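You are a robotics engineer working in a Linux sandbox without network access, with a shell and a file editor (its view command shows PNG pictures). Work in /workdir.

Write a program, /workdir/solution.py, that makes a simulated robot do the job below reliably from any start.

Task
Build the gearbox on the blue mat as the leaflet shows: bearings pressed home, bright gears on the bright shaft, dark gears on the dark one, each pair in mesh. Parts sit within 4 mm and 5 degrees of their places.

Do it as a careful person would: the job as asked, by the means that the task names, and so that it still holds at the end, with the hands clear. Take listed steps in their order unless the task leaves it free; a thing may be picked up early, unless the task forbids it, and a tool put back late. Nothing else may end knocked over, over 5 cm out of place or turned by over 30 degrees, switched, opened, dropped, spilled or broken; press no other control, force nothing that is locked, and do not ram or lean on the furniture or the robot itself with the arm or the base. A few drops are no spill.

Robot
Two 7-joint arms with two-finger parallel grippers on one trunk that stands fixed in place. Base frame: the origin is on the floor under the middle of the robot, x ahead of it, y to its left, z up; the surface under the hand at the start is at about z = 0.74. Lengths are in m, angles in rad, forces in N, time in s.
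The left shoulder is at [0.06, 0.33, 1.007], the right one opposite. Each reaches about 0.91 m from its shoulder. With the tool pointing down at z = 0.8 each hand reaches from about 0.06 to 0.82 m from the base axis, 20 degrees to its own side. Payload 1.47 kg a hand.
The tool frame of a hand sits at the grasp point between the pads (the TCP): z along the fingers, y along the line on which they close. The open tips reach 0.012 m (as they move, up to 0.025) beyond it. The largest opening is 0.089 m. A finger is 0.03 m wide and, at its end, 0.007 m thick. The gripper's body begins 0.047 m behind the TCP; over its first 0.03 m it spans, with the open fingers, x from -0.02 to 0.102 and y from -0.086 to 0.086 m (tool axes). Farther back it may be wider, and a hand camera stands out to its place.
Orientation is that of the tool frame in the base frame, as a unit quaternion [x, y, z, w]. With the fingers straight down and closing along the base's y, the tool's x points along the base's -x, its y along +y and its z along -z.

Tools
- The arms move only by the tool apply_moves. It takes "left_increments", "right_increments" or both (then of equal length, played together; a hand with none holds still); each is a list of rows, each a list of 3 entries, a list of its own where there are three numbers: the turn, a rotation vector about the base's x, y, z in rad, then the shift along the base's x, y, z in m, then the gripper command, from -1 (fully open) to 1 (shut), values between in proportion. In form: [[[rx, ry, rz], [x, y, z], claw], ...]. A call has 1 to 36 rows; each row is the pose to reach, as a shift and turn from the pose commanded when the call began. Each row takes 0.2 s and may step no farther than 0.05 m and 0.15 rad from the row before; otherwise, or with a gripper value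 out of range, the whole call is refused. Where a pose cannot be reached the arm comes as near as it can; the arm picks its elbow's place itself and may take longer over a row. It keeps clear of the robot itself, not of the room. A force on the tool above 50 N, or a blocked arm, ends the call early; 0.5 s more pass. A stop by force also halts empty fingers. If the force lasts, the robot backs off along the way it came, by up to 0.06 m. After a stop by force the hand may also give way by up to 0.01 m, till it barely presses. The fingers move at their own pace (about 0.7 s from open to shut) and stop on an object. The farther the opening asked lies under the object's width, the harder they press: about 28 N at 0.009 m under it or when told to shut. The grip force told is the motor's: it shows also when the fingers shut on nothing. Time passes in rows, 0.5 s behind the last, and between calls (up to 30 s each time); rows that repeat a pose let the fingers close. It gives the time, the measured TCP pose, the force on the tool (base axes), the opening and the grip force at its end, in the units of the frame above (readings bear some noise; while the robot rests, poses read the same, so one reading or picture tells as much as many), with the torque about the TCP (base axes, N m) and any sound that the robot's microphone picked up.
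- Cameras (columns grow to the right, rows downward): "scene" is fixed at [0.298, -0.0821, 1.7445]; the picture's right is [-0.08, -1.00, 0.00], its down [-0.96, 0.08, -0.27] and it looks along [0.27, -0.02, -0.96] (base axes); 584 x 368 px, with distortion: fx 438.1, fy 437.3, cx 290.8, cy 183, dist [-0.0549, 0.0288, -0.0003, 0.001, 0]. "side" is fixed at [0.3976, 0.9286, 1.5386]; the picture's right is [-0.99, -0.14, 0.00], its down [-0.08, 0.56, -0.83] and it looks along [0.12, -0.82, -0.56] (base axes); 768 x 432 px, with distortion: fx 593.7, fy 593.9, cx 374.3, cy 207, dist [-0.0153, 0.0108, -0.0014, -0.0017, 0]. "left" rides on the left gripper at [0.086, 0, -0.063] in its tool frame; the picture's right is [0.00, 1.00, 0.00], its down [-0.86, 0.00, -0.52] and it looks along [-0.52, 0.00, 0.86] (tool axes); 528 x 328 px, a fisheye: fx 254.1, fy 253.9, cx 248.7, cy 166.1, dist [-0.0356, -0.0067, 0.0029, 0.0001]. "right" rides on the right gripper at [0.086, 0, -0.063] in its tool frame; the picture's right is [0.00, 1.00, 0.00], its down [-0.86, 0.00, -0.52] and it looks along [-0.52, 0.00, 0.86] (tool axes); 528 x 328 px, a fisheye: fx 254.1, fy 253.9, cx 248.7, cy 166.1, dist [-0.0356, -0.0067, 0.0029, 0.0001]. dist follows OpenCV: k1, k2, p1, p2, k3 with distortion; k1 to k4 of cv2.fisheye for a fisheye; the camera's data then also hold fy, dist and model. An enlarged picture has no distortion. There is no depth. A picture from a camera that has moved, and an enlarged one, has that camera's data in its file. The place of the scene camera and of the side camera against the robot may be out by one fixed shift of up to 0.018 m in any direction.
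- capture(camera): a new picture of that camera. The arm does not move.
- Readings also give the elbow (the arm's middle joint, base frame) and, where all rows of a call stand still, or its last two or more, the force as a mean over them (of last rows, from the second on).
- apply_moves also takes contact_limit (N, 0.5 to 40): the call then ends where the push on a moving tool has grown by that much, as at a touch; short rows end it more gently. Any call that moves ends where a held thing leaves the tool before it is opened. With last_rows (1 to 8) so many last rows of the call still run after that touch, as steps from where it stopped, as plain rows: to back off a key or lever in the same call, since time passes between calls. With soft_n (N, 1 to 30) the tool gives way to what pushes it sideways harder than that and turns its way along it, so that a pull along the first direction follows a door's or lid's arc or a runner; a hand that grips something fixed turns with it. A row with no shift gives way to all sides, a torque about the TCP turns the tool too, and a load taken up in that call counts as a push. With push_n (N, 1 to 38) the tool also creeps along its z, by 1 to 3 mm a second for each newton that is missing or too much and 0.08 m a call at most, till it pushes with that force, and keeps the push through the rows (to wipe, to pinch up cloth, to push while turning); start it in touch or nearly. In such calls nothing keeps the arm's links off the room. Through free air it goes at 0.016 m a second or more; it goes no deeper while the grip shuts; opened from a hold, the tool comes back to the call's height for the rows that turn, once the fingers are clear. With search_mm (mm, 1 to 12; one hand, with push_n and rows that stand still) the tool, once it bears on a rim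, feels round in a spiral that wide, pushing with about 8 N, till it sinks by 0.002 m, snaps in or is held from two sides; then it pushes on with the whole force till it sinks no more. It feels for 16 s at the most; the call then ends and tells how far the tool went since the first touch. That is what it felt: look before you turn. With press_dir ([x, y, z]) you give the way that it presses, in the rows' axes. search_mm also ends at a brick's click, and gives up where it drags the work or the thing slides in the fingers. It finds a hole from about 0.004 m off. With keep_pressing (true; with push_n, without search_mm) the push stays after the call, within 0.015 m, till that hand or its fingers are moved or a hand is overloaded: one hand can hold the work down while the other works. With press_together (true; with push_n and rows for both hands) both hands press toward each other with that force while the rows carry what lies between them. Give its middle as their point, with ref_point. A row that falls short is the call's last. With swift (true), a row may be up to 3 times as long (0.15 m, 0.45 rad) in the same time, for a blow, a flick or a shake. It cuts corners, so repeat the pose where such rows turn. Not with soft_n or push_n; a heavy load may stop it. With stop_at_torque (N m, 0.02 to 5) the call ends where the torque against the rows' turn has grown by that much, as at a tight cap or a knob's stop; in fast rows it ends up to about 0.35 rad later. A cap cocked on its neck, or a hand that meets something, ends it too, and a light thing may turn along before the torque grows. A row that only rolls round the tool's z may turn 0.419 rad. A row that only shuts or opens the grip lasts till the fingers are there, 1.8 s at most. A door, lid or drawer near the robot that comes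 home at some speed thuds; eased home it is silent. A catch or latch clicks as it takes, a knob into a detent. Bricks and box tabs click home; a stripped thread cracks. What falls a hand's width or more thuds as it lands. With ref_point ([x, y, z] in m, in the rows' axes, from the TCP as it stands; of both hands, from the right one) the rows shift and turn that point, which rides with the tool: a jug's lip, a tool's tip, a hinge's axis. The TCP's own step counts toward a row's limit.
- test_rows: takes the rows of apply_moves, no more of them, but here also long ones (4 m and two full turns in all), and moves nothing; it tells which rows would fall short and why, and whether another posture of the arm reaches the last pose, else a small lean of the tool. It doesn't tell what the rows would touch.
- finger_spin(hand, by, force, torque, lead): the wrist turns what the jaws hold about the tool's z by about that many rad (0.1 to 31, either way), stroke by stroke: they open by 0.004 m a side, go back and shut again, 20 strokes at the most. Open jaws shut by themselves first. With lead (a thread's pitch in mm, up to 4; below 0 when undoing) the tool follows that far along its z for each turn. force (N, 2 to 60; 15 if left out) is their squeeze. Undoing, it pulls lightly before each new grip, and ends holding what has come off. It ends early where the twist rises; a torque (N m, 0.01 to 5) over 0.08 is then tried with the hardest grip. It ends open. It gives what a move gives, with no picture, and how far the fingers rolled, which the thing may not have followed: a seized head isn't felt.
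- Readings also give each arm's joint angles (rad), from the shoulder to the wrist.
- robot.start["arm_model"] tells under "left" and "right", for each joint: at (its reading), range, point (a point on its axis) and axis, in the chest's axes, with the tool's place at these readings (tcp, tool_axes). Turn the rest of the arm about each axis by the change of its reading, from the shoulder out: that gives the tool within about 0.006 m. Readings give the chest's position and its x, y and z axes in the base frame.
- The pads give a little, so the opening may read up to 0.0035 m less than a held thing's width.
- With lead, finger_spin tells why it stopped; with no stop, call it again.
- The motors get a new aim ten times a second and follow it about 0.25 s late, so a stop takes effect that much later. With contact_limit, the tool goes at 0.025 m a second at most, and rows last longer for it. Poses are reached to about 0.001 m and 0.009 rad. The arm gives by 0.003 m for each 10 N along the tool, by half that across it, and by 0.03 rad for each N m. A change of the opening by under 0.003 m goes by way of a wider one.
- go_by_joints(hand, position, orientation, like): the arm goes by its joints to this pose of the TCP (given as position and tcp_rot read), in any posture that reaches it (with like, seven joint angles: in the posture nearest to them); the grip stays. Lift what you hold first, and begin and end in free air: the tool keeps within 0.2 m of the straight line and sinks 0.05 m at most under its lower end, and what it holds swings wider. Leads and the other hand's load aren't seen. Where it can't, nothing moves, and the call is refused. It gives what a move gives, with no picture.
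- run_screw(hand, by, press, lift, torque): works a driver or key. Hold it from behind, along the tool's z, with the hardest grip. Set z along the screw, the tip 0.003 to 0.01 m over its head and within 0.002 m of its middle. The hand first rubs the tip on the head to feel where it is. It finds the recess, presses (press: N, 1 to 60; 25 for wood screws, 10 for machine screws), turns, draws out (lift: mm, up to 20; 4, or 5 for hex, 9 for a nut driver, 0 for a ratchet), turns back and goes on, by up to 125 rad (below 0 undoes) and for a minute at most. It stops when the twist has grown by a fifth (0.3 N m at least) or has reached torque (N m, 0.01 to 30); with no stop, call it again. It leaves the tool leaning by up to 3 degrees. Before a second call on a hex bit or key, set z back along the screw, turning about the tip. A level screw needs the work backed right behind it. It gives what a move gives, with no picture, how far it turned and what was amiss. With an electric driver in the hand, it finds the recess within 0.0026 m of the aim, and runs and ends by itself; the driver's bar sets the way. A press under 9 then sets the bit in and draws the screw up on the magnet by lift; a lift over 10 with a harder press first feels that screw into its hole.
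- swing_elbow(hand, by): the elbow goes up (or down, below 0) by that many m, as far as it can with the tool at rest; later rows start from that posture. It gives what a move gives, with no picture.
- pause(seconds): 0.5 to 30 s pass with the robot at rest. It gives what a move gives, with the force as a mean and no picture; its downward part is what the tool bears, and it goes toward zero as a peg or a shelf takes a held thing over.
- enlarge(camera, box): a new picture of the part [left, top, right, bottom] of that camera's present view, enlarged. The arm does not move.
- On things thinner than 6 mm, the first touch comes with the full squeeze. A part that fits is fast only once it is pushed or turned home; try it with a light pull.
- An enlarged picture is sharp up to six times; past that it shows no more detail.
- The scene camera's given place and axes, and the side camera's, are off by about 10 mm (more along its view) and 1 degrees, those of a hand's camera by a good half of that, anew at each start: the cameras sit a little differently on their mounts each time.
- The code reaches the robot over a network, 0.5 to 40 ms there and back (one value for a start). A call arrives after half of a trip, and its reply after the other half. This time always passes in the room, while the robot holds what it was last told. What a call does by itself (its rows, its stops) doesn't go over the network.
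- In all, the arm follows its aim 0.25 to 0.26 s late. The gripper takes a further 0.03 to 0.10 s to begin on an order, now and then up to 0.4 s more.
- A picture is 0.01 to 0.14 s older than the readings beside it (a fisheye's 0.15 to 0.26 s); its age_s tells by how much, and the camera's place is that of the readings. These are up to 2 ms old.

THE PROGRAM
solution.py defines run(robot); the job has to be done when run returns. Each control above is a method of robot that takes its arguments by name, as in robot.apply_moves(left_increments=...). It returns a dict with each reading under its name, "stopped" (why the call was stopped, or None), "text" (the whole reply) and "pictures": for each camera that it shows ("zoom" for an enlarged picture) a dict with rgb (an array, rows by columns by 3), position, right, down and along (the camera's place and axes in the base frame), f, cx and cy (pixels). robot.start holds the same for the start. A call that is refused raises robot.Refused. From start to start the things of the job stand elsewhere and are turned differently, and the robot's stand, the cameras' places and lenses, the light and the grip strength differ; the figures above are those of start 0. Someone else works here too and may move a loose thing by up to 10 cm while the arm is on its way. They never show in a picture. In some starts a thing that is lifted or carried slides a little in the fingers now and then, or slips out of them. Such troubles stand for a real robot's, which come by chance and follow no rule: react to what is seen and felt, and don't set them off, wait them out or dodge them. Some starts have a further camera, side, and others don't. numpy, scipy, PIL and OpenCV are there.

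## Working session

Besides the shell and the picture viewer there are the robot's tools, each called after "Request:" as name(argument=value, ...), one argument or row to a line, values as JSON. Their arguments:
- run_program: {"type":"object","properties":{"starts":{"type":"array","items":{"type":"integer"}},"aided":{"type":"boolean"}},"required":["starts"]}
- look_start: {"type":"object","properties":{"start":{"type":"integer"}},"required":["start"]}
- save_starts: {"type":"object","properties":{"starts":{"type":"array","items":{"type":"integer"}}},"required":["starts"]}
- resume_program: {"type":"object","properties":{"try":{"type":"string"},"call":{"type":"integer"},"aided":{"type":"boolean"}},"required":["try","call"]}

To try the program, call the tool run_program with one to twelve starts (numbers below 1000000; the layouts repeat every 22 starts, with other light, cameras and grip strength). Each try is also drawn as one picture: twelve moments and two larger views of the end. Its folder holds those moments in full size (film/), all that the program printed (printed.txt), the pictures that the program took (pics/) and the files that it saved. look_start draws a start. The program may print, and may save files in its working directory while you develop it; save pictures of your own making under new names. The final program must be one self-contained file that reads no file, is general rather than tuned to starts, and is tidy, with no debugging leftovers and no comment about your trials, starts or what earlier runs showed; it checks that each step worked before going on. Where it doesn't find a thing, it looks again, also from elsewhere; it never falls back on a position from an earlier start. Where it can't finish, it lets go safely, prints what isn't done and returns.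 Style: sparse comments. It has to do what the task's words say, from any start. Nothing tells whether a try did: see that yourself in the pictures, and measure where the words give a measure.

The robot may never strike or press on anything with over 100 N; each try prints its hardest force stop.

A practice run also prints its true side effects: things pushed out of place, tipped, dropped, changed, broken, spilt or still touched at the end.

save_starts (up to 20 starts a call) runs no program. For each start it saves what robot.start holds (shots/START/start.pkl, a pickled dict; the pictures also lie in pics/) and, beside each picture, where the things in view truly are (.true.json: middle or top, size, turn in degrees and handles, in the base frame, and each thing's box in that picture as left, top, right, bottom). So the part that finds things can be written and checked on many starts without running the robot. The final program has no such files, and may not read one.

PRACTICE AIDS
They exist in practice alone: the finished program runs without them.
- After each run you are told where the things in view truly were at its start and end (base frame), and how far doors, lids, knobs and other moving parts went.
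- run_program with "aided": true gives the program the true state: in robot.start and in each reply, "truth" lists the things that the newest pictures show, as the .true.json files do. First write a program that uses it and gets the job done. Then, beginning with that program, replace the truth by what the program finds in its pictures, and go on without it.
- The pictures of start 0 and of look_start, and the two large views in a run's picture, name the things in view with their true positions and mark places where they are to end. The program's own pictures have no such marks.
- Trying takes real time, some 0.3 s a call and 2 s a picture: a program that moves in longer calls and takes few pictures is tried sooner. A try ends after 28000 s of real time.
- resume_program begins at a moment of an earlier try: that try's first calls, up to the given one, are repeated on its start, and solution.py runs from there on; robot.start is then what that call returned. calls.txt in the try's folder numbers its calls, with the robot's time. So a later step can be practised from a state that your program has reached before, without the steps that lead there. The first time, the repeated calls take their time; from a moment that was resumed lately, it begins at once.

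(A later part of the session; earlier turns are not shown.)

```bash
cd /workdir; cat src/bench.py src/case.py src/scout.py
```

```text
MAT_HALF, MAT_FROM_CASE = (260, 375), (106, -5.5)
LEAFLET_HALF, LEAFLET_TOP, LEAFLET_FROM_CASE = 210, (148, 257), (173, 1.5)
RACK_HALF, RACK_STEPS = 95, ((-40, 0, 10), (0, 43, 25))
RACK_HOLES = [(21.5, y, 25, 6.5) for y in (-70.5, -20.5, 24.5, 70)] + [(-22.5, y, 10, 5.7) for y in (-0.5, 48.5)]
NEIGHBOURS = ((-205, 20, 403, 22), (-205, 20, 425, 55), (-260, 260, 590, 130), (50, 260, 470, 280))  # left of the mat: x, x, y, top
RAY_STOPS = np.concatenate([np.arange(2, 130, 4), np.arange(130, 260, 15)]) * MM


def sight_lines(points, eye):
    way = (eye - points)[..., None, :]
    return points[..., None, :] + way * np.minimum(RAY_STOPS / norm(way), 1)[..., None]


def mat_outline():
    return polygon([(a * MAT_HALF[0], b * MAT_HALF[1], 0) for a, b in ((-1, -1), (-1, 1), (1, 1), (1, -1))], 10)


def leaflet_outline():
    back, top = LEAFLET_TOP
    return polygon([(0, -LEAFLET_HALF, 3), (0, LEAFLET_HALF, 3), (back, LEAFLET_HALF, top), (back, -LEAFLET_HALF, top)], 6)


def rack_outline():
    steps = [polygon([(near, -RACK_HALF, top), (near, RACK_HALF, top), (far, RACK_HALF, top), (far, -RACK_HALF, top)], 4)
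             for near, far, top in RACK_STEPS]
    return joined(steps + [circle(np.array(hole[:3]), hole[3], 16) for hole in RACK_HOLES])


class Bench:
    """What stands on the table, as far as it is known."""

    def __init__(self):
        self.shape = CaseShape()
        self.case = self.mat = self.leaflet = self.rack = None
        self.loose, self.fitted = [], []
        self.surveyed = False
        self.lifts = [0.0]  # how much higher the case has looked from close by

    def set_case(self, case):
        self.case = case
        self.mat, self.leaflet = (Frame([*case.spot(place), case.pose[3]]) for place in (MAT_FROM_CASE, LEAFLET_FROM_CASE))

    def room_gap(self, points, board=500):
        x, y, z = self.mat.local(points)
        gaps = [MAT_HALF[0] + 13 - x, y + MAT_HALF[1] + 13]
        gaps += [slab_gap(np.maximum(near - x, x - far), edge - y, z - top) for near, far, edge, top in NEIGHBOURS]
        x, y, z = self.leaflet.local(points)
        back, top = LEAFLET_TOP
        face = (z * back - (x + 3) * top) / math.hypot(back, top)
        return np.min([*gaps, slab_gap(np.max([face, -face - board, z - top - 5], 0), abs(y) - LEAFLET_HALF - 2)], 0) * MM

    def fixture_gap(self, points):
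        x, y, z = self.case.local(points)
        gaps = slab_gap(self.shape.at(x, y), np.maximum(z[..., None] - self.shape.tops, self.shape.bottoms - z[..., None])).min(-1)
        if self.rack:
            x, y, z = self.rack.local(points)
            for near, far, top in RACK_STEPS:
                gaps = np.minimum(gaps, slab_gap(np.maximum(near - x, x - far), abs(y) - RACK_HALF, z - top))
        return gaps * MM

    def footing_gap(self, points, without=None):
        """Distance from each point to the table or the nearest fixture or part, exact up to 0.06."""
        gaps = np.minimum(points[..., 2] - self.case.pose[2], 0.12)
        low = points[..., 2] < TABLE + 0.2
        near = points[low]
        if len(near):
            least, (first, last) = self.fixture_gap(near), (near.min(0), near.max(0))
            for part in self.loose + self.fitted:
                if part is not without and norm(part.centre - np.clip(part.centre, first, last)) < 0.12:
                    close = abs(near - part.centre).max(1) < 0.12
                    least[close] = np.minimum(least[close], part.gap(near[close]))
            gaps[low] = np.minimum(gaps[low], least)
        return gaps

    def solid_gap(self, points, without=None, board=10):
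        """As footing_gap, also to the walls and the leaflet, whose thickness is board."""
        return np.minimum(self.footing_gap(points, without), self.room_gap(points, board))

    def gap(self, points, without=None):
        """As solid_gap, but keeping out from behind the leaflet, and high over what has not been looked at."""
        x, y, z = np.moveaxis(points, -1, 0)
        if self.case is None:
            return np.min([z - TABLE - 0.12, y + 0.47, np.maximum(0.73 - x, z - TABLE - 0.28)], 0)
        return np.minimum(self.solid_gap(points, without, 500), 0.12 if self.surveyed else z - TABLE - 0.11)

    def hidden(self, points, eye, without=None):
        return (self.solid_gap(sight_lines(points, eye), without) < -0.0004).any(-1)

    def support(self, points):
        """Height (mm) of the level that a loose part would stand on at each place; nan where none could."""
        x, y, _ = self.case.local(points)
        inside = self.shape.at(x, y) < -2
        height = np.where(inside[..., :3].any(-1), np.nan, inside[..., 3] * UNDERSIDE)
        if self.rack:
            x, y, _ = self.rack.local(points)
            for near, _, top in RACK_STEPS:
                height[(near + 3 < x) & (x < RACK_STEPS[1][1] - 3) & (abs(y) < RACK_HALF - 3)] = top
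        height[self.room_gap(points * [1, 1, 0] + (TABLE + 0.008) * UP) < 0] = np.nan
        return height

    def rack_places(self, kind):
        return [Part(kind, self.rack.spot((x, y), top - 20), UP) for x, y, top, _ in RACK_HOLES if top > 20 and self.rack]

    def in_case(self, points):
        return self.shape.at(*self.case.local(points)[:2])[..., 1] <= 0

    def skyline(self, point):
        """The top of what stands in the case, for a point in it; else of the table."""
        if not self.in_case(point):
            return self.case.pose[2]
        return max([self.case.spot((0, 0), RIM)[2]] + [part.at(part.kind.height)[2] for part in self.fitted])

    def free_spot(self, radius, near):
        """Where there is room in front of the case, on the side of near."""
        middle = self.case.spot((-115, np.clip(self.case.local(near)[1], -120, 130)))
        cells = square_grid(middle, 0.16, 0.01).reshape(-1, 3)
        cells = cells[(self.mat.local(cells)[0] > -MAT_HALF[0] - 50) & (self.support(cells) == 0)]
        room = np.min([self.fixture_gap(cells + 0.008 * UP)] + [part.gap(cells + 0.008 * UP) for part in self.loose], 0)
        return cells[(np.minimum(room - radius, 0.04) - 0.12 * norm(cells - middle)).argmax()]

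    def rests(self, part):
        """Ways to put a part down for a better hold, each with its cost. Let go at a tilt, it settles by itself."""
        kind = part.kind
        rests = [(1.5 * kind.long, Part(kind, self.free_spot(kind.radius * MM, part.centre), UP))]
        spot = self.free_spot(max(kind.radius, kind.height / 2) * MM, part.centre)
        tilts = [(0.15, 3 if kind.long else 0.6), (0.6, 7), (1.1, 6), (kind.lying_tilt, 2)] if kind.slender else [(0.35, 1), (0.7, 1.5), (1.0, 2)]
        for (tilt, cost), way in itertools.product(tilts, heading(around(12))):
            axis = math.sin(tilt) * way + math.cos(tilt) * UP
            rest = Part(kind, spot + kind.ride(tilt) * UP - axis * kind.height / 2 * MM, axis)
            rests.append((cost + (tilt > 1.5) * norm(way - heading(-2.6)), rest))
        return rests
# The case in mm: origin on the table under the bright shaft, the dark shaft toward -y.
RIM, FLOOR, UNDERSIDE = 54, 38, 17
BRIGHT_SEAT, DARK_SEAT, DRUM_HOLE, SPINDLE_HOLE = (0, 0), (0, -39.74), (50.1, -15.05), (27.4, -78.9)
DOWEL_HOLES = ((-41.08, 24.11), (55.2, -100.47))
BOLT_HOLES = ((33.03, 108.24), (-20.99, 108.22), (55.09, 66.21), (-43.06, 66.21), (66.15, 14.12), (78.22, -50.08),
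              (12.06, -112.47), (-32.1, -82.28), (-51.21, -28.07))
RIM_HOLES = [(*hole, 5.05) for hole in DOWEL_HOLES] + [(*hole, 2.84) for hole in BOLT_HOLES]
CRANK = (5.9, 68.3)
CHAMBER = np.array([(*BRIGHT_SEAT, 26.5), (*DARK_SEAT, 42), (*SPINDLE_HOLE, 28), (*DRUM_HOLE, 23)])
CLAMPS = (72.6, -62.4)


class Frame:
    """Something that stands on the table; pose is its x, y, z and yaw. Its own places are in mm."""

    def __init__(self, pose):
        self.pose = np.array(pose)
        self.turn = turn_of(self.pose[3] * UP)

    def spot(self, place, height=0):
        return self.pose[:3] + self.turn @ [*place, height] * MM

    def lay(self, points, tangents):
        return self.pose[:3] + points @ self.turn.T * MM, tangents @ self.turn.T

    def local(self, points):
        return np.moveaxis((points - self.pose[:3]) @ self.turn / MM, -1, 0)


def rim_holes():
    return [circle(np.array([x, y, RIM]), radius, 24) for x, y, radius in RIM_HOLES]


def chamber_corners(grown=0.0):
    outward = heading(around(360))
    widest = CHAMBER[(outward[:, :2] @ CHAMBER[:, :2].T + CHAMBER[:, 2]).argmax(1)]
    return widest[:, :2] + (widest[:, 2:] + grown) * outward[:, :2]


def rim_outline():
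    corners = np.concatenate([chamber_corners(), chamber_corners()[:1]])
    length = np.concatenate([[0], np.cumsum(norm(np.diff(corners, axis=0)))])
    stops = np.linspace(0, length[-1], 160, endpoint=False)
    wall = np.stack([*(np.interp(stops, length, column) for column in corners.T), np.full(160, RIM)], 1)
    crank = circle(np.array([*CRANK, RIM]), 38.7, 100)
    return joined([(wall, unit(np.roll(wall, -1, 0) - np.roll(wall, 1, 0))), crank, *rim_holes()])


class CaseShape:
    """Distances in plan (mm) to the case's walls, its body, the clamps' bolts and their bars."""
    HALF, STEP = 190, 0.5

    def __init__(self):
        x, y, _ = np.moveaxis(square_grid(0, self.HALF, self.STEP), -1, 0)

        def disc(place, radius):
            return np.hypot(x - place[0], y - place[1]) < radius

        def inside(corners):
            cells = np.round((corners[:, ::-1] + self.HALF) / self.STEP * 16).astype(np.int32)
            return cv2.fillPoly(np.zeros(x.shape, np.uint8), [cells], 1, shift=4) > 0

        body = inside(chamber_corners(6.5)) | disc(CRANK, 45.3) | ((abs(x - 5.7) < 30.5) & (abs(y - 100) < 18.5))
        body |= np.any([disc(hole, 7.3) for hole in BOLT_HOLES] + [disc(hole, 10.4) for hole in DOWEL_HOLES], 0)
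        body = self.signed(self.signed(body) < 10) < -10
        bars = np.any([(abs(x - 10) < 84) & (abs(y - at) < 17.5) for at in CLAMPS], 0)
        bolts = np.any([disc((end, at), 9.5) for at in CLAMPS for end in (-62, 85.5)], 0)
        layers = body & ~inside(chamber_corners()) & ~disc(CRANK, 38.7), body, bolts, bars
        self.distances = np.dstack([self.signed(layer) for layer in layers]).astype(np.float32)
        self.tops, self.bottoms = np.array([RIM, FLOOR, 27, UNDERSIDE]), np.array([UNDERSIDE, UNDERSIDE, 0, -9])

    def signed(self, mask):
        return (ndimage.distance_transform_edt(~mask) - ndimage.distance_transform_edt(mask) + mask - 0.5) * self.STEP

    def at(self, x, y):
        last = len(self.distances) - 1
        return self.distances[tuple(np.clip(np.round((v + self.HALF) / self.STEP), 0, last).astype(int) for v in (x, y))]


def locate(pictures, outline, middle, span, step, yaws):
    """The best fit of an outline (mm, on few levels) within span of middle: its score and frame."""
    points, tangents = outline
    cells, best = square_grid(middle[:3], span, step), (-1, None)
    fields = {level: cv2.GaussianBlur(sum(each.plan_edges(cells + level * MM * UP) for each in pictures), (0, 0), 1.0)
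              for level in set(points[:, 2])}
    for yaw in yaws:
        turn, score = turn_of(yaw * UP), 0
        for level, field in fields.items():
            on = points[:, 2] == level
            score = score + match(field, points[on] @ turn.T * MM, tangents[on] @ turn.T, step) * on.mean()
        cell = np.unravel_index(score.argmax(), score.shape)
        if score[cell] > best[0]:
            best = score[cell], Frame([*cells[cell], yaw])
    return best


def settle(pictures, outline, frame, reaches):
    """The frame moved and turned on the table till its outline lies on the pictures' edges."""
    def moved(change):
        return Frame(frame.pose + np.insert(change, 2, 0))

    return moved(fit_edges(pictures, lambda change, _: moved(change).lay(*outline), np.zeros(3), np.array([0.02, 0.02, 0.1]), reaches))


def hole_pixel(picture, points, tangents):
    shifts = square_grid(0, 0.004, 0.0004).reshape(-1, 1, 3)
    guess = shifts[picture.edge_support(points + shifts, tangents).mean(1).argmax(), 0]
    outward = unit(points - points.mean(0))
    x, y, _ = fit_edges([picture], lambda v, _: (points + v * [1, 1, 0] + v[2] * outward, tangents), guess, np.full(3, 0.003), (3, 2))
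    pixel = picture.project(points.mean(0) + [x, y, 0])
    return pixel if picture.shows(pixel, 16) else pixel * np.nan


def calibrate(pictures, case):
    """Fits a hand camera's mount to pictures of the rim's holes. Gives the case, and how many holes fit in each."""
    camera, poses = pictures[0].camera, [(picture.place, picture.axes) for picture in pictures]
    guess = np.concatenate([np.zeros(6), case.pose, np.zeros(6 * len(pictures))])
    spread = np.array([0.006] * 3 + [0.012] * 3 + [0.02, 0.02, 0.001, 0.1] + ([0.0003] * 3 + [0.001] * 3) * len(pictures))
    centres = np.array([(x, y, RIM) for x, y, _ in RIM_HOLES])
    sights = []
    for picture in pictures:
        seen = locate([picture], rim_outline(), case.pose, 0.16, 0.001, case.pose[3] + np.arange(-0.07, 0.08, 0.02))[1]
        sights.append([hole_pixel(picture, *seen.lay(*hole)) for hole in rim_holes()])

    def gaps(values):
        camera.mount = values[:6]
        for picture, (place, axes), error in zip(pictures, poses, values[10:].reshape(-1, 6)):
            picture.place, picture.axes = place + error[:3], axes @ turn_of(error[3:])
        points = Frame(values[6:10]).lay(centres, centres)[0]
        return np.array([picture.project(points) for picture in pictures]) - sights

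    def misfit(values, scale):
        return np.concatenate([softened(np.nan_to_num(gaps(values)).ravel() / scale), (values - guess) / spread])

    values = guess
    for scale in (20, 2, 0.25):
        values = least_squares(misfit, values, x_scale=spread, args=[scale]).x
    case = Frame(values[6:10])
    floor = case.lay(*circle(np.array([35, -48, FLOOR]), 12))[0]
    camera.grey = np.median(np.concatenate([each.sample(each.smooth, each.project(floor)) for each in pictures]), 0)
    return case, (norm(gaps(values)) < 0.7).sum(1)
PARKS = {"left": (np.array([0.3, 0.45, 1.05]), hand_rotation(1.0)), "right": (np.array([0.36, -0.27, 1.03]), hand_rotation(3.5))}
OVERVIEWS = ((0.5, -0.25, 6.0), (0.5, 0.05, 0.2), (0.4, -0.1, 0.3), (0.55, -0.1, 3.0), (0.5, -0.2, 1.6))


class Scout:
    """Finds the things on the bench with the hand cameras, and keeps track of them."""

    def __init__(self, robot):
        self.bench = Bench()
        self.right, self.left = Arm(robot, "right", self.bench), Arm(robot, "left", self.bench)
        self.right.other, self.left.other = self.left, self.right
        self.wanted = list(KIT)
        self.recent = []  # pictures that the next search can start from
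        self.earlier = []  # pictures of the fixtures with nothing fallen on them
        self.lost, self.last_seen = set(), {}
        self.failures = []  # the part and the hand's rotation of each grip that failed
        self.examined = None
        self.searches_left = 0

    def park(self, arm):
        if not arm.parked:
            arm.travel(*PARKS[arm.side])
            arm.parked = True

    def use(self, arm):
        self.park(arm.other)
        if not arm.calibrated:
            self.calibrate(arm)
        return arm

    def calibrate(self, arm):
        bench, pictures = self.bench, []
        arm.set_opening(0.0)
        for _ in range(8):
            picture = arm.view(bench.case.spot((15, -2), RIM + 3), 0.13, 0.28, [each.eye for each in pictures])
            pictures += [picture] if picture else []
            if len(pictures) >= (4 if arm is self.right else 3):
                case, fits = calibrate(pictures, bench.case)
                trace("calibrated", arm.side, case.pose * 1e3, fits, arm.camera.mount * 1e3)
                pictures = [each for each, count in zip(pictures, fits) if count >= 6]
                if len(pictures) == len(fits):
                    arm.calibrated = True
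                    if arm is self.right:
                        bench.set_case(case)
                        self.recent = pictures
                    return
        raise Trouble(f"the {arm.side} camera could not be matched to the case")

    def survey(self):
        bench, arm, pictures, best = self.bench, self.right, [], (0, None)
        self.park(self.left)
        arm.set_opening(0.0)
        for x, y, yaw in OVERVIEWS:
            arm.travel(np.array([x, y, 1.12]), hand_rotation(yaw, 0.1))
            pictures.append(arm.picture())
            if best[0] < 0.35:
                best = max(best, locate(pictures[-1:], rim_outline(), np.array([0.62, -0.1, TABLE]), 0.4, 0.002, around(90)), key=lambda fit: fit[0])
            if len(pictures) > 1 and best[0] > 0.35:
                break
        if best[0] < 0.25:
            raise Trouble("the case was not found")
        bench.set_case(best[1])
        self.calibrate(arm)
        bench.mat = settle(pictures, mat_outline(), bench.mat, (6, 4, 2))
        bench.leaflet = settle(pictures, leaflet_outline(), bench.leaflet, (8, 5, 3, 2))
        score, rack = locate(pictures, rack_outline(), bench.mat.pose, 0.4, 0.002, around(90))
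        bench.rack = settle(pictures, rack_outline(), rack, (2, 1.5))
        picture = arm.view(bench.rack.spot((0, 0), 28), 0.14, 0.36)
        if picture:
            bench.rack = settle([picture], rack_outline(), bench.rack, (6, 3, 2))
            self.recent.append(picture)
        trace("bench", best[0], score, (bench.mat.pose - bench.case.pose) * 1e3, (bench.leaflet.pose - bench.case.pose) * 1e3, bench.rack.pose * 1e3)
        for picture in self.recent:
            self.observe(picture)
        pictures = self.recent
        self.search(self.wanted, most_views=30)
        self.earlier = pictures
        self.lost.clear()
        bench.surveyed = True

    def failed_at(self, part):
        return [rotation for other, rotation in self.failures if other.kind == part.kind and norm(other.centre - part.centre) < 0.008]

    def usable(self, kind):
        return [part for part in self.bench.loose if part.kind == kind and part.sure and len(self.failed_at(part)) < 4]

    def missing(self, kinds):
        return [kind for kind in dict.fromkeys(kinds) if len(self.usable(kind)) < kinds.count(kind)]

    def lose(self, part):
        self.bench.loose = [other for other in self.bench.loose if other is not part]
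        self.lost.add(part.kind)
        self.last_seen[part.kind] = part.centre

    def observe(self, picture):
        before = [part for part in self.bench.loose if part.sure]
        recheck(self.bench, picture)
        discover(self.bench, picture, list(dict.fromkeys(self.wanted)))
        for part in before:
            if part not in self.bench.loose:
                self.lose(part)
        trace("loose", self.bench)

    def look(self, target, radius, distance, unlike=(), without=None):
        """A picture of target from whichever hand gets there, or None."""
        arms = (self.right, self.left) if self.right.kinematics.in_reach(target, hand_rotation(around(16), 0.6)).any() else (self.left, self.right)
        for arm, farther in itertools.product(arms, (0, 0.07)):
            if arm.kinematics.in_reach(target + (distance - 0.1) * UP, hand_rotation(around(16), 0.5)).any():
                try:
                    if picture := self.use(arm).view(target, radius, distance + farther, unlike, without):
                        return picture
                except Trouble as trouble:
                    print(f"While looking: {trouble}.")
        return None

    def look_at(self, part):
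        unlike = [] if part.sure else [eye for _, eye in part.sights]
        return self.look(part.at(part.kind.height * (0.6 if part.kind.long else 1) + 1), 0.095, 0.23 + 0.0004 * part.kind.height, unlike, part)

    def examine(self, part):
        """The part's pose in space by close pictures from several sides; None if they don't bear it out."""
        pictures = []
        for _ in range(3):
            picture = self.look(part.centre, 0.045 + 0.0004 * part.kind.height, 0.22, [each.eye for each in pictures], part)
            pictures += [picture] if picture else []
        fits = [sighted(self.bench, part, pictures, ways_on_table(part), part, 0.003), placed_in_space(self.bench, part, pictures, part)]
        self.examined = max(filter(None, fits), key=lambda fit: fit.score + 0.03 * (fit.axis[2] == 1), default=None)
        trace("examined", part, "->", *fits)
        return self.examined

    def outdone(self, part):
        """Whether something that is known better takes up its room."""
        better = [other for other in self.bench.loose if other.sure and other.score > part.score]
        return any(clashes(part, other) for other in better + self.bench.fitted)

    def take_in(self, part):
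        if not self.outdone(part):
            self.bench.loose = [other for other in self.bench.loose if not clashes(part, other)] + [part]

    def search(self, kinds, focus=None, most_views=20):
        """Looks over the table, first round focus, till all of these kinds are found, standing or fallen."""
        bench, coverage = self.bench, Coverage(self.bench, focus)
        doubted, combed, suspects, rejected = [], [], [], []
        for picture in self.recent:
            coverage.add(picture)
        self.recent = []
        for view in range(most_views):
            lacking = self.missing(kinds)
            if not lacking:
                return True
            wide = focus is None and coverage.open_share > 0.08
            doubts = [part for part in bench.loose if part.kind in lacking and not part.sure and doubted.count(part) < 2]
            trace("search", view, coverage.open_share, [kind.name for kind in lacking], len(doubts))
            if focus is not None and view < 2:
                picture = self.look(at_height(focus, TABLE + 0.02), 0.16, 0.31, [each.eye for each in coverage.pictures[-1:]])
            elif doubts and (focus is not None or coverage.open_share < 0.2 or len(doubts) >= len(lacking)):
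                doubted.append(max(doubts, key=lambda part: part.score))
                picture = self.look_at(doubted[-1])
            elif not wide and (suspect := self.next_suspect(lacking, coverage, combed, suspects)):
                found = self.examine(suspect) and newness(bench, self.examined, self.earlier)
                if found and found.score > 0.33:
                    self.take_in(found)
                elif found:
                    rejected.append(found)
                continue
            else:
                target = coverage.next_target(self.right.position, 3.5 if wide else 2)
                unlike = [each.eye for each in coverage.pictures if norm(each.middle() - target) < 0.1]
                picture = self.look(target, 0.2 if wide else 0.14, 0.37 if wide else 0.3, unlike)
            if picture:
                self.observe(picture)
                coverage.add(picture)
        for part in sorted(rejected, key=lambda each: -each.score):
            if part.kind in self.missing(kinds) and part.score > 0.2 and not self.failed_at(part):
                self.take_in(part)
        return not self.missing(kinds)

    def next_suspect(self, kinds, coverage, combed, suspects):
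        """The likeliest fallen part in the pictures that has not been examined; suspects holds [part, examined]."""
        bench = self.bench
        bench.loose = [part for part in bench.loose if part.sure]

        def best():
            fresh = [entry for entry in suspects if entry[0].kind in kinds and not any(done and clashes(entry[0], other) for other, done in suspects)]
            return max(fresh, key=lambda entry: entry[0].score, default=None)

        for picture in reversed(coverage.pictures):
            if picture not in combed and (best() is None or best()[0].score < 0.35):
                combed.append(picture)
                pictures = [picture] + [each for each in reversed(coverage.pictures) if each is not picture]
                fits = [placed_in_space(bench, guess, pictures) for kind in kinds for guess in fallen_guesses(bench, picture, kind)]
                fits = [newness(bench, fit, self.earlier) for fit in fits if fit and fit.score > 0.17 and coverage.covers(fit.centre)]
                suspects += [[fit, False] for fit in fits if not self.outdone(fit)]
                trace("combed", *sorted(filter(None, fits), key=lambda fit: -fit.score)[:3])
        entry = best()
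        if entry is None or entry[0].score < (0.26 if coverage.open_share > 0.1 else 0.17):
            return None
        entry[1] = True
        return entry[0]

    def find_lost(self):
        """Finds again what has gone from its spot, so that the hands keep clear of it."""
        for kind in [kind for kind in dict.fromkeys(self.wanted) if kind in self.lost]:
            self.search([kind] * self.wanted.count(kind), self.last_seen[kind], 12)
        self.lost.clear()

    def fresh_part(self, kind, near):
        """A part of that kind, just looked at."""
        for _ in range(6):
            if not self.usable(kind) and not self.search([kind], self.last_seen.get(kind)):
                self.searches_left, self.failures = self.searches_left - 1, []
                raise Trouble("it was not found")
            part = min(self.usable(kind), key=lambda each: norm(each.foot - near) - each.score / 2 + len(self.failed_at(each)) - each.upright)
            if part is self.examined:
                return part
            if part.axis[2] == 1 and (picture := self.look_at(part)):
                self.observe(picture)
                self.recent = [picture]
            if part not in self.bench.loose:
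                continue
            if part.axis[2] == 1 and not self.failed_at(part) and (kind.slender or part.sights[-1][0] > 0.5):
                return part
            found = self.examine(part)
            if found and found.score > 0.2:
                self.bench.loose[self.bench.loose.index(part)] = found
                return found
            self.lose(part)
        raise Trouble("it did not stay where it was seen")
```

```bash
cd /workdir; cat src/arm.py; cat tmp/n2.py tmp/pl.py tmp/x_dow.py; cat build.py
```

```text
FULL_OPENING = 0.0888


def tip_length(opening):
    return np.interp(opening, [0, 0.015, 0.03, 0.045, 0.06, 0.075, 0.0888],
                     [0.0244, 0.0252, 0.0251, 0.0236, 0.0212, 0.0173, 0.0123])


@functools.lru_cache(maxsize=256)
def hand_balls(opening):
    """The hand as balls (x, y, z, radius) in the tool frame."""
    gap, tip = opening / 2 / MM, tip_length(opening) / MM
    knuckle = np.interp(2 * gap, [0, 22, 45, 89], [52, 62, 71, 86])
    balls = []
    for y in (gap + 0.5, gap + 7):
        balls += [(x, y, tip, 0) for x in np.linspace(-13, 13, 7)]
        balls += [(x, y, tip - up, 0) for x in (-15, 15) for up in (2, 8, 16, 28, 40)]
    balls += [(x, gap + 12, tip - up, 0) for x in (-10, -3.5, 3.5, 10) for up in (8, 22)]
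    balls += [(x, gap + 8 + s * (knuckle - gap - 18), -18 - s * 34, 10) for x in (-4, 4) for s in (0, 0.35, 0.7, 1)]
    balls += [(x, y, -53, 6) for x in (-15, -5, 5, 15) for y in (5, 15, 25, 36, 47)]
    balls += [(0, y, z, r) for y in (10, 32) for z, r in ((-78, 27), (-105, 31), (-132, 36))]
    balls += [(x, -y, z, r) for x, y, z, r in balls]
    balls += [(-38, 0, -92, 23), (-38, 0, -112, 23), (90, 0, -68, 20), (72, 0, -82, 11), (54, 0, -96, 11)]
    return np.array(balls) * MM


def placed(balls, positions, rotations):
    return positions[..., None, :] + balls[:, :3] @ np.swapaxes(rotations, -1, -2)


class Arm:
    """Moves one arm by dead reckoning from the commanded pose, and takes its pictures."""

    def __init__(self, robot, side, bench):
        start = robot.start
        self.robot, self.side, self.bench = robot, side, bench
        self.kinematics = Kinematics(start["arm_model"][side], np.array(start["chest position"]), np.array(start["chest axes"]))
        self.camera = Camera()
        self.lens = start["pictures"][side]
        self.reply, self.heard = start, ""
        self.opening = FULL_OPENING
        self.held = self.held_look = None
        self.width = 0.0
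        self.other = None
        self.calibrated = self.parked = False
        self.bias, self.skew = np.zeros(3), np.eye(3)
        self.moved_at = self.hover_height = 0.0
        self.adopt_reading()

    def read(self, name):
        return np.array(self.reply[f"{self.side}_{name}"])

    def pose(self):
        """The commanded pose, corrected by the last picture's own pose."""
        return self.position + self.bias, self.skew @ self.rotation

    def load(self):
        return self.held.carried(*self.pose())

    def pinches(self):
        return self.read("grip_width") > self.opening + 0.002

    def adopt_reading(self):
        self.position, self.rotation = self.read("position"), Rotation.from_quat(self.read("tcp_rot")).as_matrix()

    def call(self, control, **arguments):
        reply = control(**arguments)
        self.heard += " ".join(line for line in reply["text"].splitlines() if line.startswith("heard"))
        return reply

    def act(self, control, **arguments):
        self.reply = self.call(control, **arguments)
        self.moved_at, self.parked = time.process_time(), False
        if self.reply["stopped"]:
            self.adopt_reading()
        return self.reply["stopped"]

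    def send(self, poses, **options):
        claw = float(np.clip(1 - 2 * self.opening / FULL_OPENING, -1, 1))
        rows = [[list(map(float, turn)), list(map(float, shift)), claw] for turn, shift in poses]
        self.position, self.rotation = self.position + poses[-1][1], turn_of(poses[-1][0]) @ self.rotation
        return self.act(self.robot.apply_moves, **{f"{self.side}_increments": rows}, **options)

    def slide(self, *legs, **options):
        """Runs along legs, each a shift or a (shift, row length); gives why it was stopped, if so."""
        stops = [np.zeros(3)]
        for leg in legs:
            shift, step = leg if isinstance(leg, tuple) else (leg, 0.03)
            stops += list(np.linspace(stops[-1], stops[-1] + shift, max(1, math.ceil(norm(shift) / step)) + 1)[1:])
        return self.send([(np.zeros(3), stop) for stop in stops[1:]], **options)

    def make_good(self):
        """Goes on by what the tool has fallen short, as it does at a long reach."""
        short = self.pose()[0] - self.read("position")
        if 0.003 < norm(short) < 0.01:
            trace("short", short * 1e3, self.read("joint angles"))
            self.bias = self.bias - short
            self.slide(short, contact_limit=6)

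    def back_to_hover(self, *first_legs):
        rise = self.hover_height - self.position[2] - sum(leg[0][2] for leg in first_legs)
        return self.slide(*first_legs, rise * UP) if rise > 0.002 else None

    def set_opening(self, opening):
        if abs(opening - self.opening) > 1e-4:
            self.opening = opening
            self.slide(np.zeros(3))

    def balls(self):
        hand = hand_balls(round(max(self.opening, float(self.read("grip_width"))), 3))
        return hand if self.held is None else np.concatenate([hand, self.held.balls()])

    def body(self, joints, hand):
        positions, rotations, links = self.kinematics.forward(joints)
        return np.concatenate([links, placed(hand, positions, rotations)], 1), np.concatenate([LINK_RADII, hand[:, 3]])

    def strain(self, joints):
        """A cost for links that come near to something and for a stretched elbow; endless where they touch."""
        clearance = (self.bench.gap(self.kinematics.forward(joints)[2]) - LINK_RADII).min(1)
        return np.where(clearance > 0.012, 25 * np.maximum(0.04 - clearance, 0) + 6 * np.maximum(0.95 - joints[:, 3], 0), np.inf)

    def postures(self, position, rotation, near=None, pull=0.15):
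        """Joint angles for a pose that keep the links clear, the plainest first, and their costs."""
        joints, swings = self.kinematics.postures(position, rotation)
        if not len(joints):
            return joints, swings
        cost = abs(swings) + 0.3 * abs(joints[:, 2]) + np.maximum(abs(joints[:, 0]) - 1.7, 0) + self.strain(joints)
        if near is not None:
            cost = cost + pull * abs(joints - near).sum(1)
        order = np.argsort(cost)[:np.isfinite(cost).sum()]
        return joints[order], cost[order]

    def stroke(self, position, rotation, rise):
        """A posture at rise above a pose from which the tool can go straight down to it, and its cost."""
        high, costs = (values[:10] for values in self.postures(position + rise * UP, rotation))
        if not len(high):
            return None, math.inf
        low = self.kinematics.slid(high, -rise * UP)
        sound = self.kinematics.allows(low) & (abs(low - high).max(1) < 0.15 + 4 * rise)
        costs = np.where(sound, costs + np.maximum(self.strain(low) - self.strain(high), 0), np.inf)
        return high[costs.argmin()], costs.min()

    def path_is_clear(self, begin, end, hand, other):
        share = np.linspace(0, 1, 12 + int(abs(end - begin).max() * 16))[:, None]
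        joints = begin + share * (end - begin)
        path = self.kinematics.forward(joints)[0]
        if norm(path - path[0] - share * (path[-1] - path[0])).max() > 0.16 or path[:, 2].min() < path[[0, -1], 2].min() - 0.03:
            return False
        centres, radii = self.body(joints, hand)
        gaps = self.bench.gap(centres) - radii
        large = radii > 0.009
        apart = (norm(centres[:, large, None] - other[0]) - other[1]).min(2) - radii[large]
        return all((gap.min(0) > np.minimum(margin, np.minimum(gap[0], gap[-1]) - 0.003)).all()
                   for gap, margin in ((gaps, 0.012), (apart, 0.05))) and apart[-1].min() > 0.02 and gaps[-1].min() > 0

    def route(self, position, rotation, like=None):
        """Postures to pass through on the way to a pose, or None. A load is carried no higher than it has to be."""
        here, hand = self.read("joint angles"), self.balls()
        centres, radii = self.other.body(self.other.read("joint angles")[None], self.other.balls())
        other = centres[0, radii > 0.009], radii[radii > 0.009]
        goals = (self.postures(position, rotation, here) if like is None else self.postures(position, rotation, like, 3))[0][:2]
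        shoulder, climb = self.kinematics.points[0], position[2] - self.position[2]
        ways = [([share], (0, -share * climb)) for share in (0.8, 0.65, 0.5, 0.35) if self.held is not None and climb > 0.03] + [([], (0, 0))]
        ways += itertools.product(([0.5], [0], [1], [0, 1], [0, 0.5, 1]), ((0, 0.06), (0.05, 0.08), (0.03, 0.15), (0.15, 0.1), (0.25, 0.15)))
        for (shares, (pull, rise)), goal in itertools.product(ways, goals):
            route = [here]
            for share in shares:
                joints = here + share * (goal - here)
                via, turned = (value[0] for value in self.kinematics.forward(joints[None])[:2])
                inward = at_height(shoulder, via[2]) - via + [0, 0.3 if self.side == "right" else 0, 0]
                route += list(self.postures(via + pull * unit(inward) + rise * UP, turned, joints, 1)[0][:1])
            route.append(goal)
            if len(route) > len(shares[:1]) + 1 and all(self.path_is_clear(a, b, hand, other) for a, b in zip(route, route[1:])):
                return route[1:]
        return None

    def go(self, joints, pose=None, halvings=3):
        position, rotation = pose or (value[0] for value in self.kinematics.forward(joints[None])[:2])
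        try:
            stopped = self.act(self.robot.go_by_joints, hand=self.side, position=position.tolist(),
                               orientation=Rotation.from_matrix(rotation).as_quat().tolist(), like=joints.tolist())
        except self.robot.Refused as refusal:
            trace("refused", halvings, self.read("joint angles"), joints, refusal)
            if not halvings:
                raise Trouble(f"the {self.side} arm found no way") from refusal
            self.go((self.read("joint angles") + joints) / 2, None, halvings - 1)
            self.go(joints, (position, rotation), halvings - 1)
            return
        if stopped:
            raise Trouble(f"the {self.side} arm was stopped on its way: {stopped}")
        self.position, self.rotation = position, rotation

    def eased(self, route):
        """The route in short stages, so that a load never moves fast."""
        stages = []
        for begin, end in zip([self.read("joint angles")] + route, route):
            length = norm(np.diff(self.kinematics.forward(np.linspace(begin, end, 6))[0], axis=0)).sum()
            stages += list(np.linspace(begin, end, 2 + int(max(length / 0.045, abs(end - begin).max() / 0.8)))[1:])
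        return stages

    def follow(self, route, position, rotation):
        self.hover_height = 0.0
        for joints in (route if self.held is None else self.eased(route))[:-1]:
            self.go(joints)
        self.go(route[-1], (position, rotation))

    def travel(self, position, rotation, like=None):
        route = self.route(position, rotation, like)
        if route is None:
            raise Trouble(f"no clear way for the {self.side} arm")
        self.follow(route, position, rotation)

    def hover(self, stroke):
        self.travel(stroke.position + stroke.rise * UP, stroke.rotation, stroke.joints)
        self.hover_height = self.position[2]

    def picture(self, target=None, radius=None):
        """The whole view, or the part of it within radius of target, enlarged."""
        time.sleep(max(0.0, 0.3 - (time.process_time() - self.moved_at)))
        self.moved_at = -math.inf
        if target is None:
            data = self.call(self.robot.capture, camera=self.side)["pictures"][self.side]
        else:
            right, down, along = CAMERA_AXES @ self.rotation.T
            lens = Picture(dict(self.lens, position=self.position + self.rotation @ CAMERA_PLACE, right=right, down=down, along=along), self.camera)
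            half = np.clip(lens.focus[0] * math.atan(radius / norm(target - lens.eye)), 24, lens.size.min() / 2)
            middle = np.clip(lens.project(target), half, lens.size - half)
            box = np.round([*(middle - half), *(middle + half)]).tolist()
            data = self.call(self.robot.enlarge, camera=self.side, box=box)["pictures"]["zoom"]
        picture = Picture(data, self.camera, float(self.read("grip_width")))
        position, rotation = picture.tool()
        self.bias, self.skew = position - self.position, rotation @ self.rotation.T
        return picture

    def view(self, target, radius, distance, unlike=(), without=None, pitches=(0.0, -0.25, 0.25, 0.5)):
        """Takes the camera to a clear sight of target, away from the eyes in unlike; None if it can't."""
        hand, yaws = self.balls(), around(16) + 0.2
        rotations = np.concatenate([hand_rotation(yaws, pitch) for pitch in pitches])
        rays = rotations @ [-0.276, 0, 0.961]
        eyes = target - distance * rays
        positions = eyes - rotations @ CAMERA_PLACE
        costs = 3 * (1 + rays[:, 2]) + norm(positions - self.position) + 0.1 * norm(rotations[..., 0] - self.rotation[:, 0])
        costs += sum(1.5 * np.exp(-(norm(unit(target - other) - rays) / 0.4) ** 2) for other in unlike)
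        costs += 3 * self.bench.hidden(target + 0.007 * heading(around(4))[:, None], eyes, without).mean(0)
        clear = (self.bench.gap(placed(hand, positions, rotations)) - hand[:, 3]).min(1) > 0.02
        options = []
        for index in np.argsort(costs):
            if clear[index] and len(options) < 8:
                options += [(costs[index] + 0.5 * cost, index) for cost in self.postures(positions[index], rotations[index])[1][:1]]
        for _, index in sorted(options)[:4]:
            route = self.route(positions[index], rotations[index])
            if route:
                self.follow(route, positions[index], rotations[index])
                return self.picture(target, radius)
        return None
exec(open('/workdir/tmp/pl.py').read().split("if __name__")[0])
def trace(*a): pass
E=runpics('028_start18'); e=E[146]; B,_,_=state(e)
J=Job(Mock(18,ns)); J.bench=J.left.bench=J.right.bench=B
p=B.loose[0]; full=list(B.fitted)
for n in (0,17):
  for arm in (J.right,J.left):
    B.fitted=full[:n]; t=time.time(); d=plan_drag(arm,p)
    print(n,arm.side,d and (sf(d[0]),d[0].rotation[:,2],(d[0].position-p.centre)*1e3,d[1]*1e3),time.time()-t)
    if d:
        B.loose=[d[0].target]; t=time.time(); print(pf(J.plan(B.loose[0],STEPS[-1]),J,STEPS[-1]),time.time()-t); B.loose=[p]
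exec(open('/workdir/off.py').read())
from mock import Mock
def sf(a): return f"[c{a.cost:.1f} y{math.atan2(-a.rotation[1,0],-a.rotation[0,0])%6.283:.1f} p{math.asin(-a.rotation[2,0]):.2f} d{a.drop*1e3:.0f}]"
def pf(pl,J,st): return 'NONE' if not pl else f"{pl.arm.side[0]}{'' if pl.part.kind==st.kind else ' OTHER'} {'relay t%.2f'%math.acos(pl.place.target.axis[2]) if pl.place.target.differs(J.home(st)) else ''} c{pl.cost:.1f} {sf(pl.pick)} {sf(pl.place)}"+(f" out{norm(pl.way_out)*1e3:.0f}" if pl.way_out.any() else '')
def job(n):
    J=Job(Mock(n%22,ns)); P,B=bench_for(n,J.bench); B.surveyed=True
    B.loose=[Part(KIND[a],f,x,((s,UP),)*2) for a,f,x,s in pickle.load(open(f'/workdir/tmp/loose{n}.pkl','rb')) if s>0.41]
    return J,B
if __name__=='__main__':
  for n in [int(a) for a in sys.argv[1:]]:
    J,B=job(n)
    for st in STEPS:
        ps=[p for p in B.loose if p.kind==st.kind]
        if ps:
            t=time.time(); pl=J.plan(ps[0],st); B.loose.remove(ps[0])
            print(short(ps[0]),(ps[0].foot[:2]*1e3).round(),pf(pl,J,st),round(time.time()-t,1))
        B.fitted.append(J.home(st))
STEPS[:]=STEPS[-2:]
_survey=Scout.survey
import sys,re
parts=[open(f'/workdir/src/{f}.py').read().strip('\n') for f in ('head','util','kin','picture','case','parts','bench','sight','arm','plan','scout','job')]
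s=parts[0]+'\n'+parts[1]+'\n\n\n'+'\n\n\n'.join(parts[2:])+'\n'
if 'final' in sys.argv: s=''.join(l for l in s.splitlines(True) if not l.lstrip().startswith('trace('))
else: s+='\n\n'+open('/workdir/hooks.py').read()+(open(sys.argv[1]).read() if sys.argv[1:] else '')
compile(s,'solution.py','exec'); open('/workdir/solution.py','w').write(s); print(len(s.splitlines()),'lines')
```

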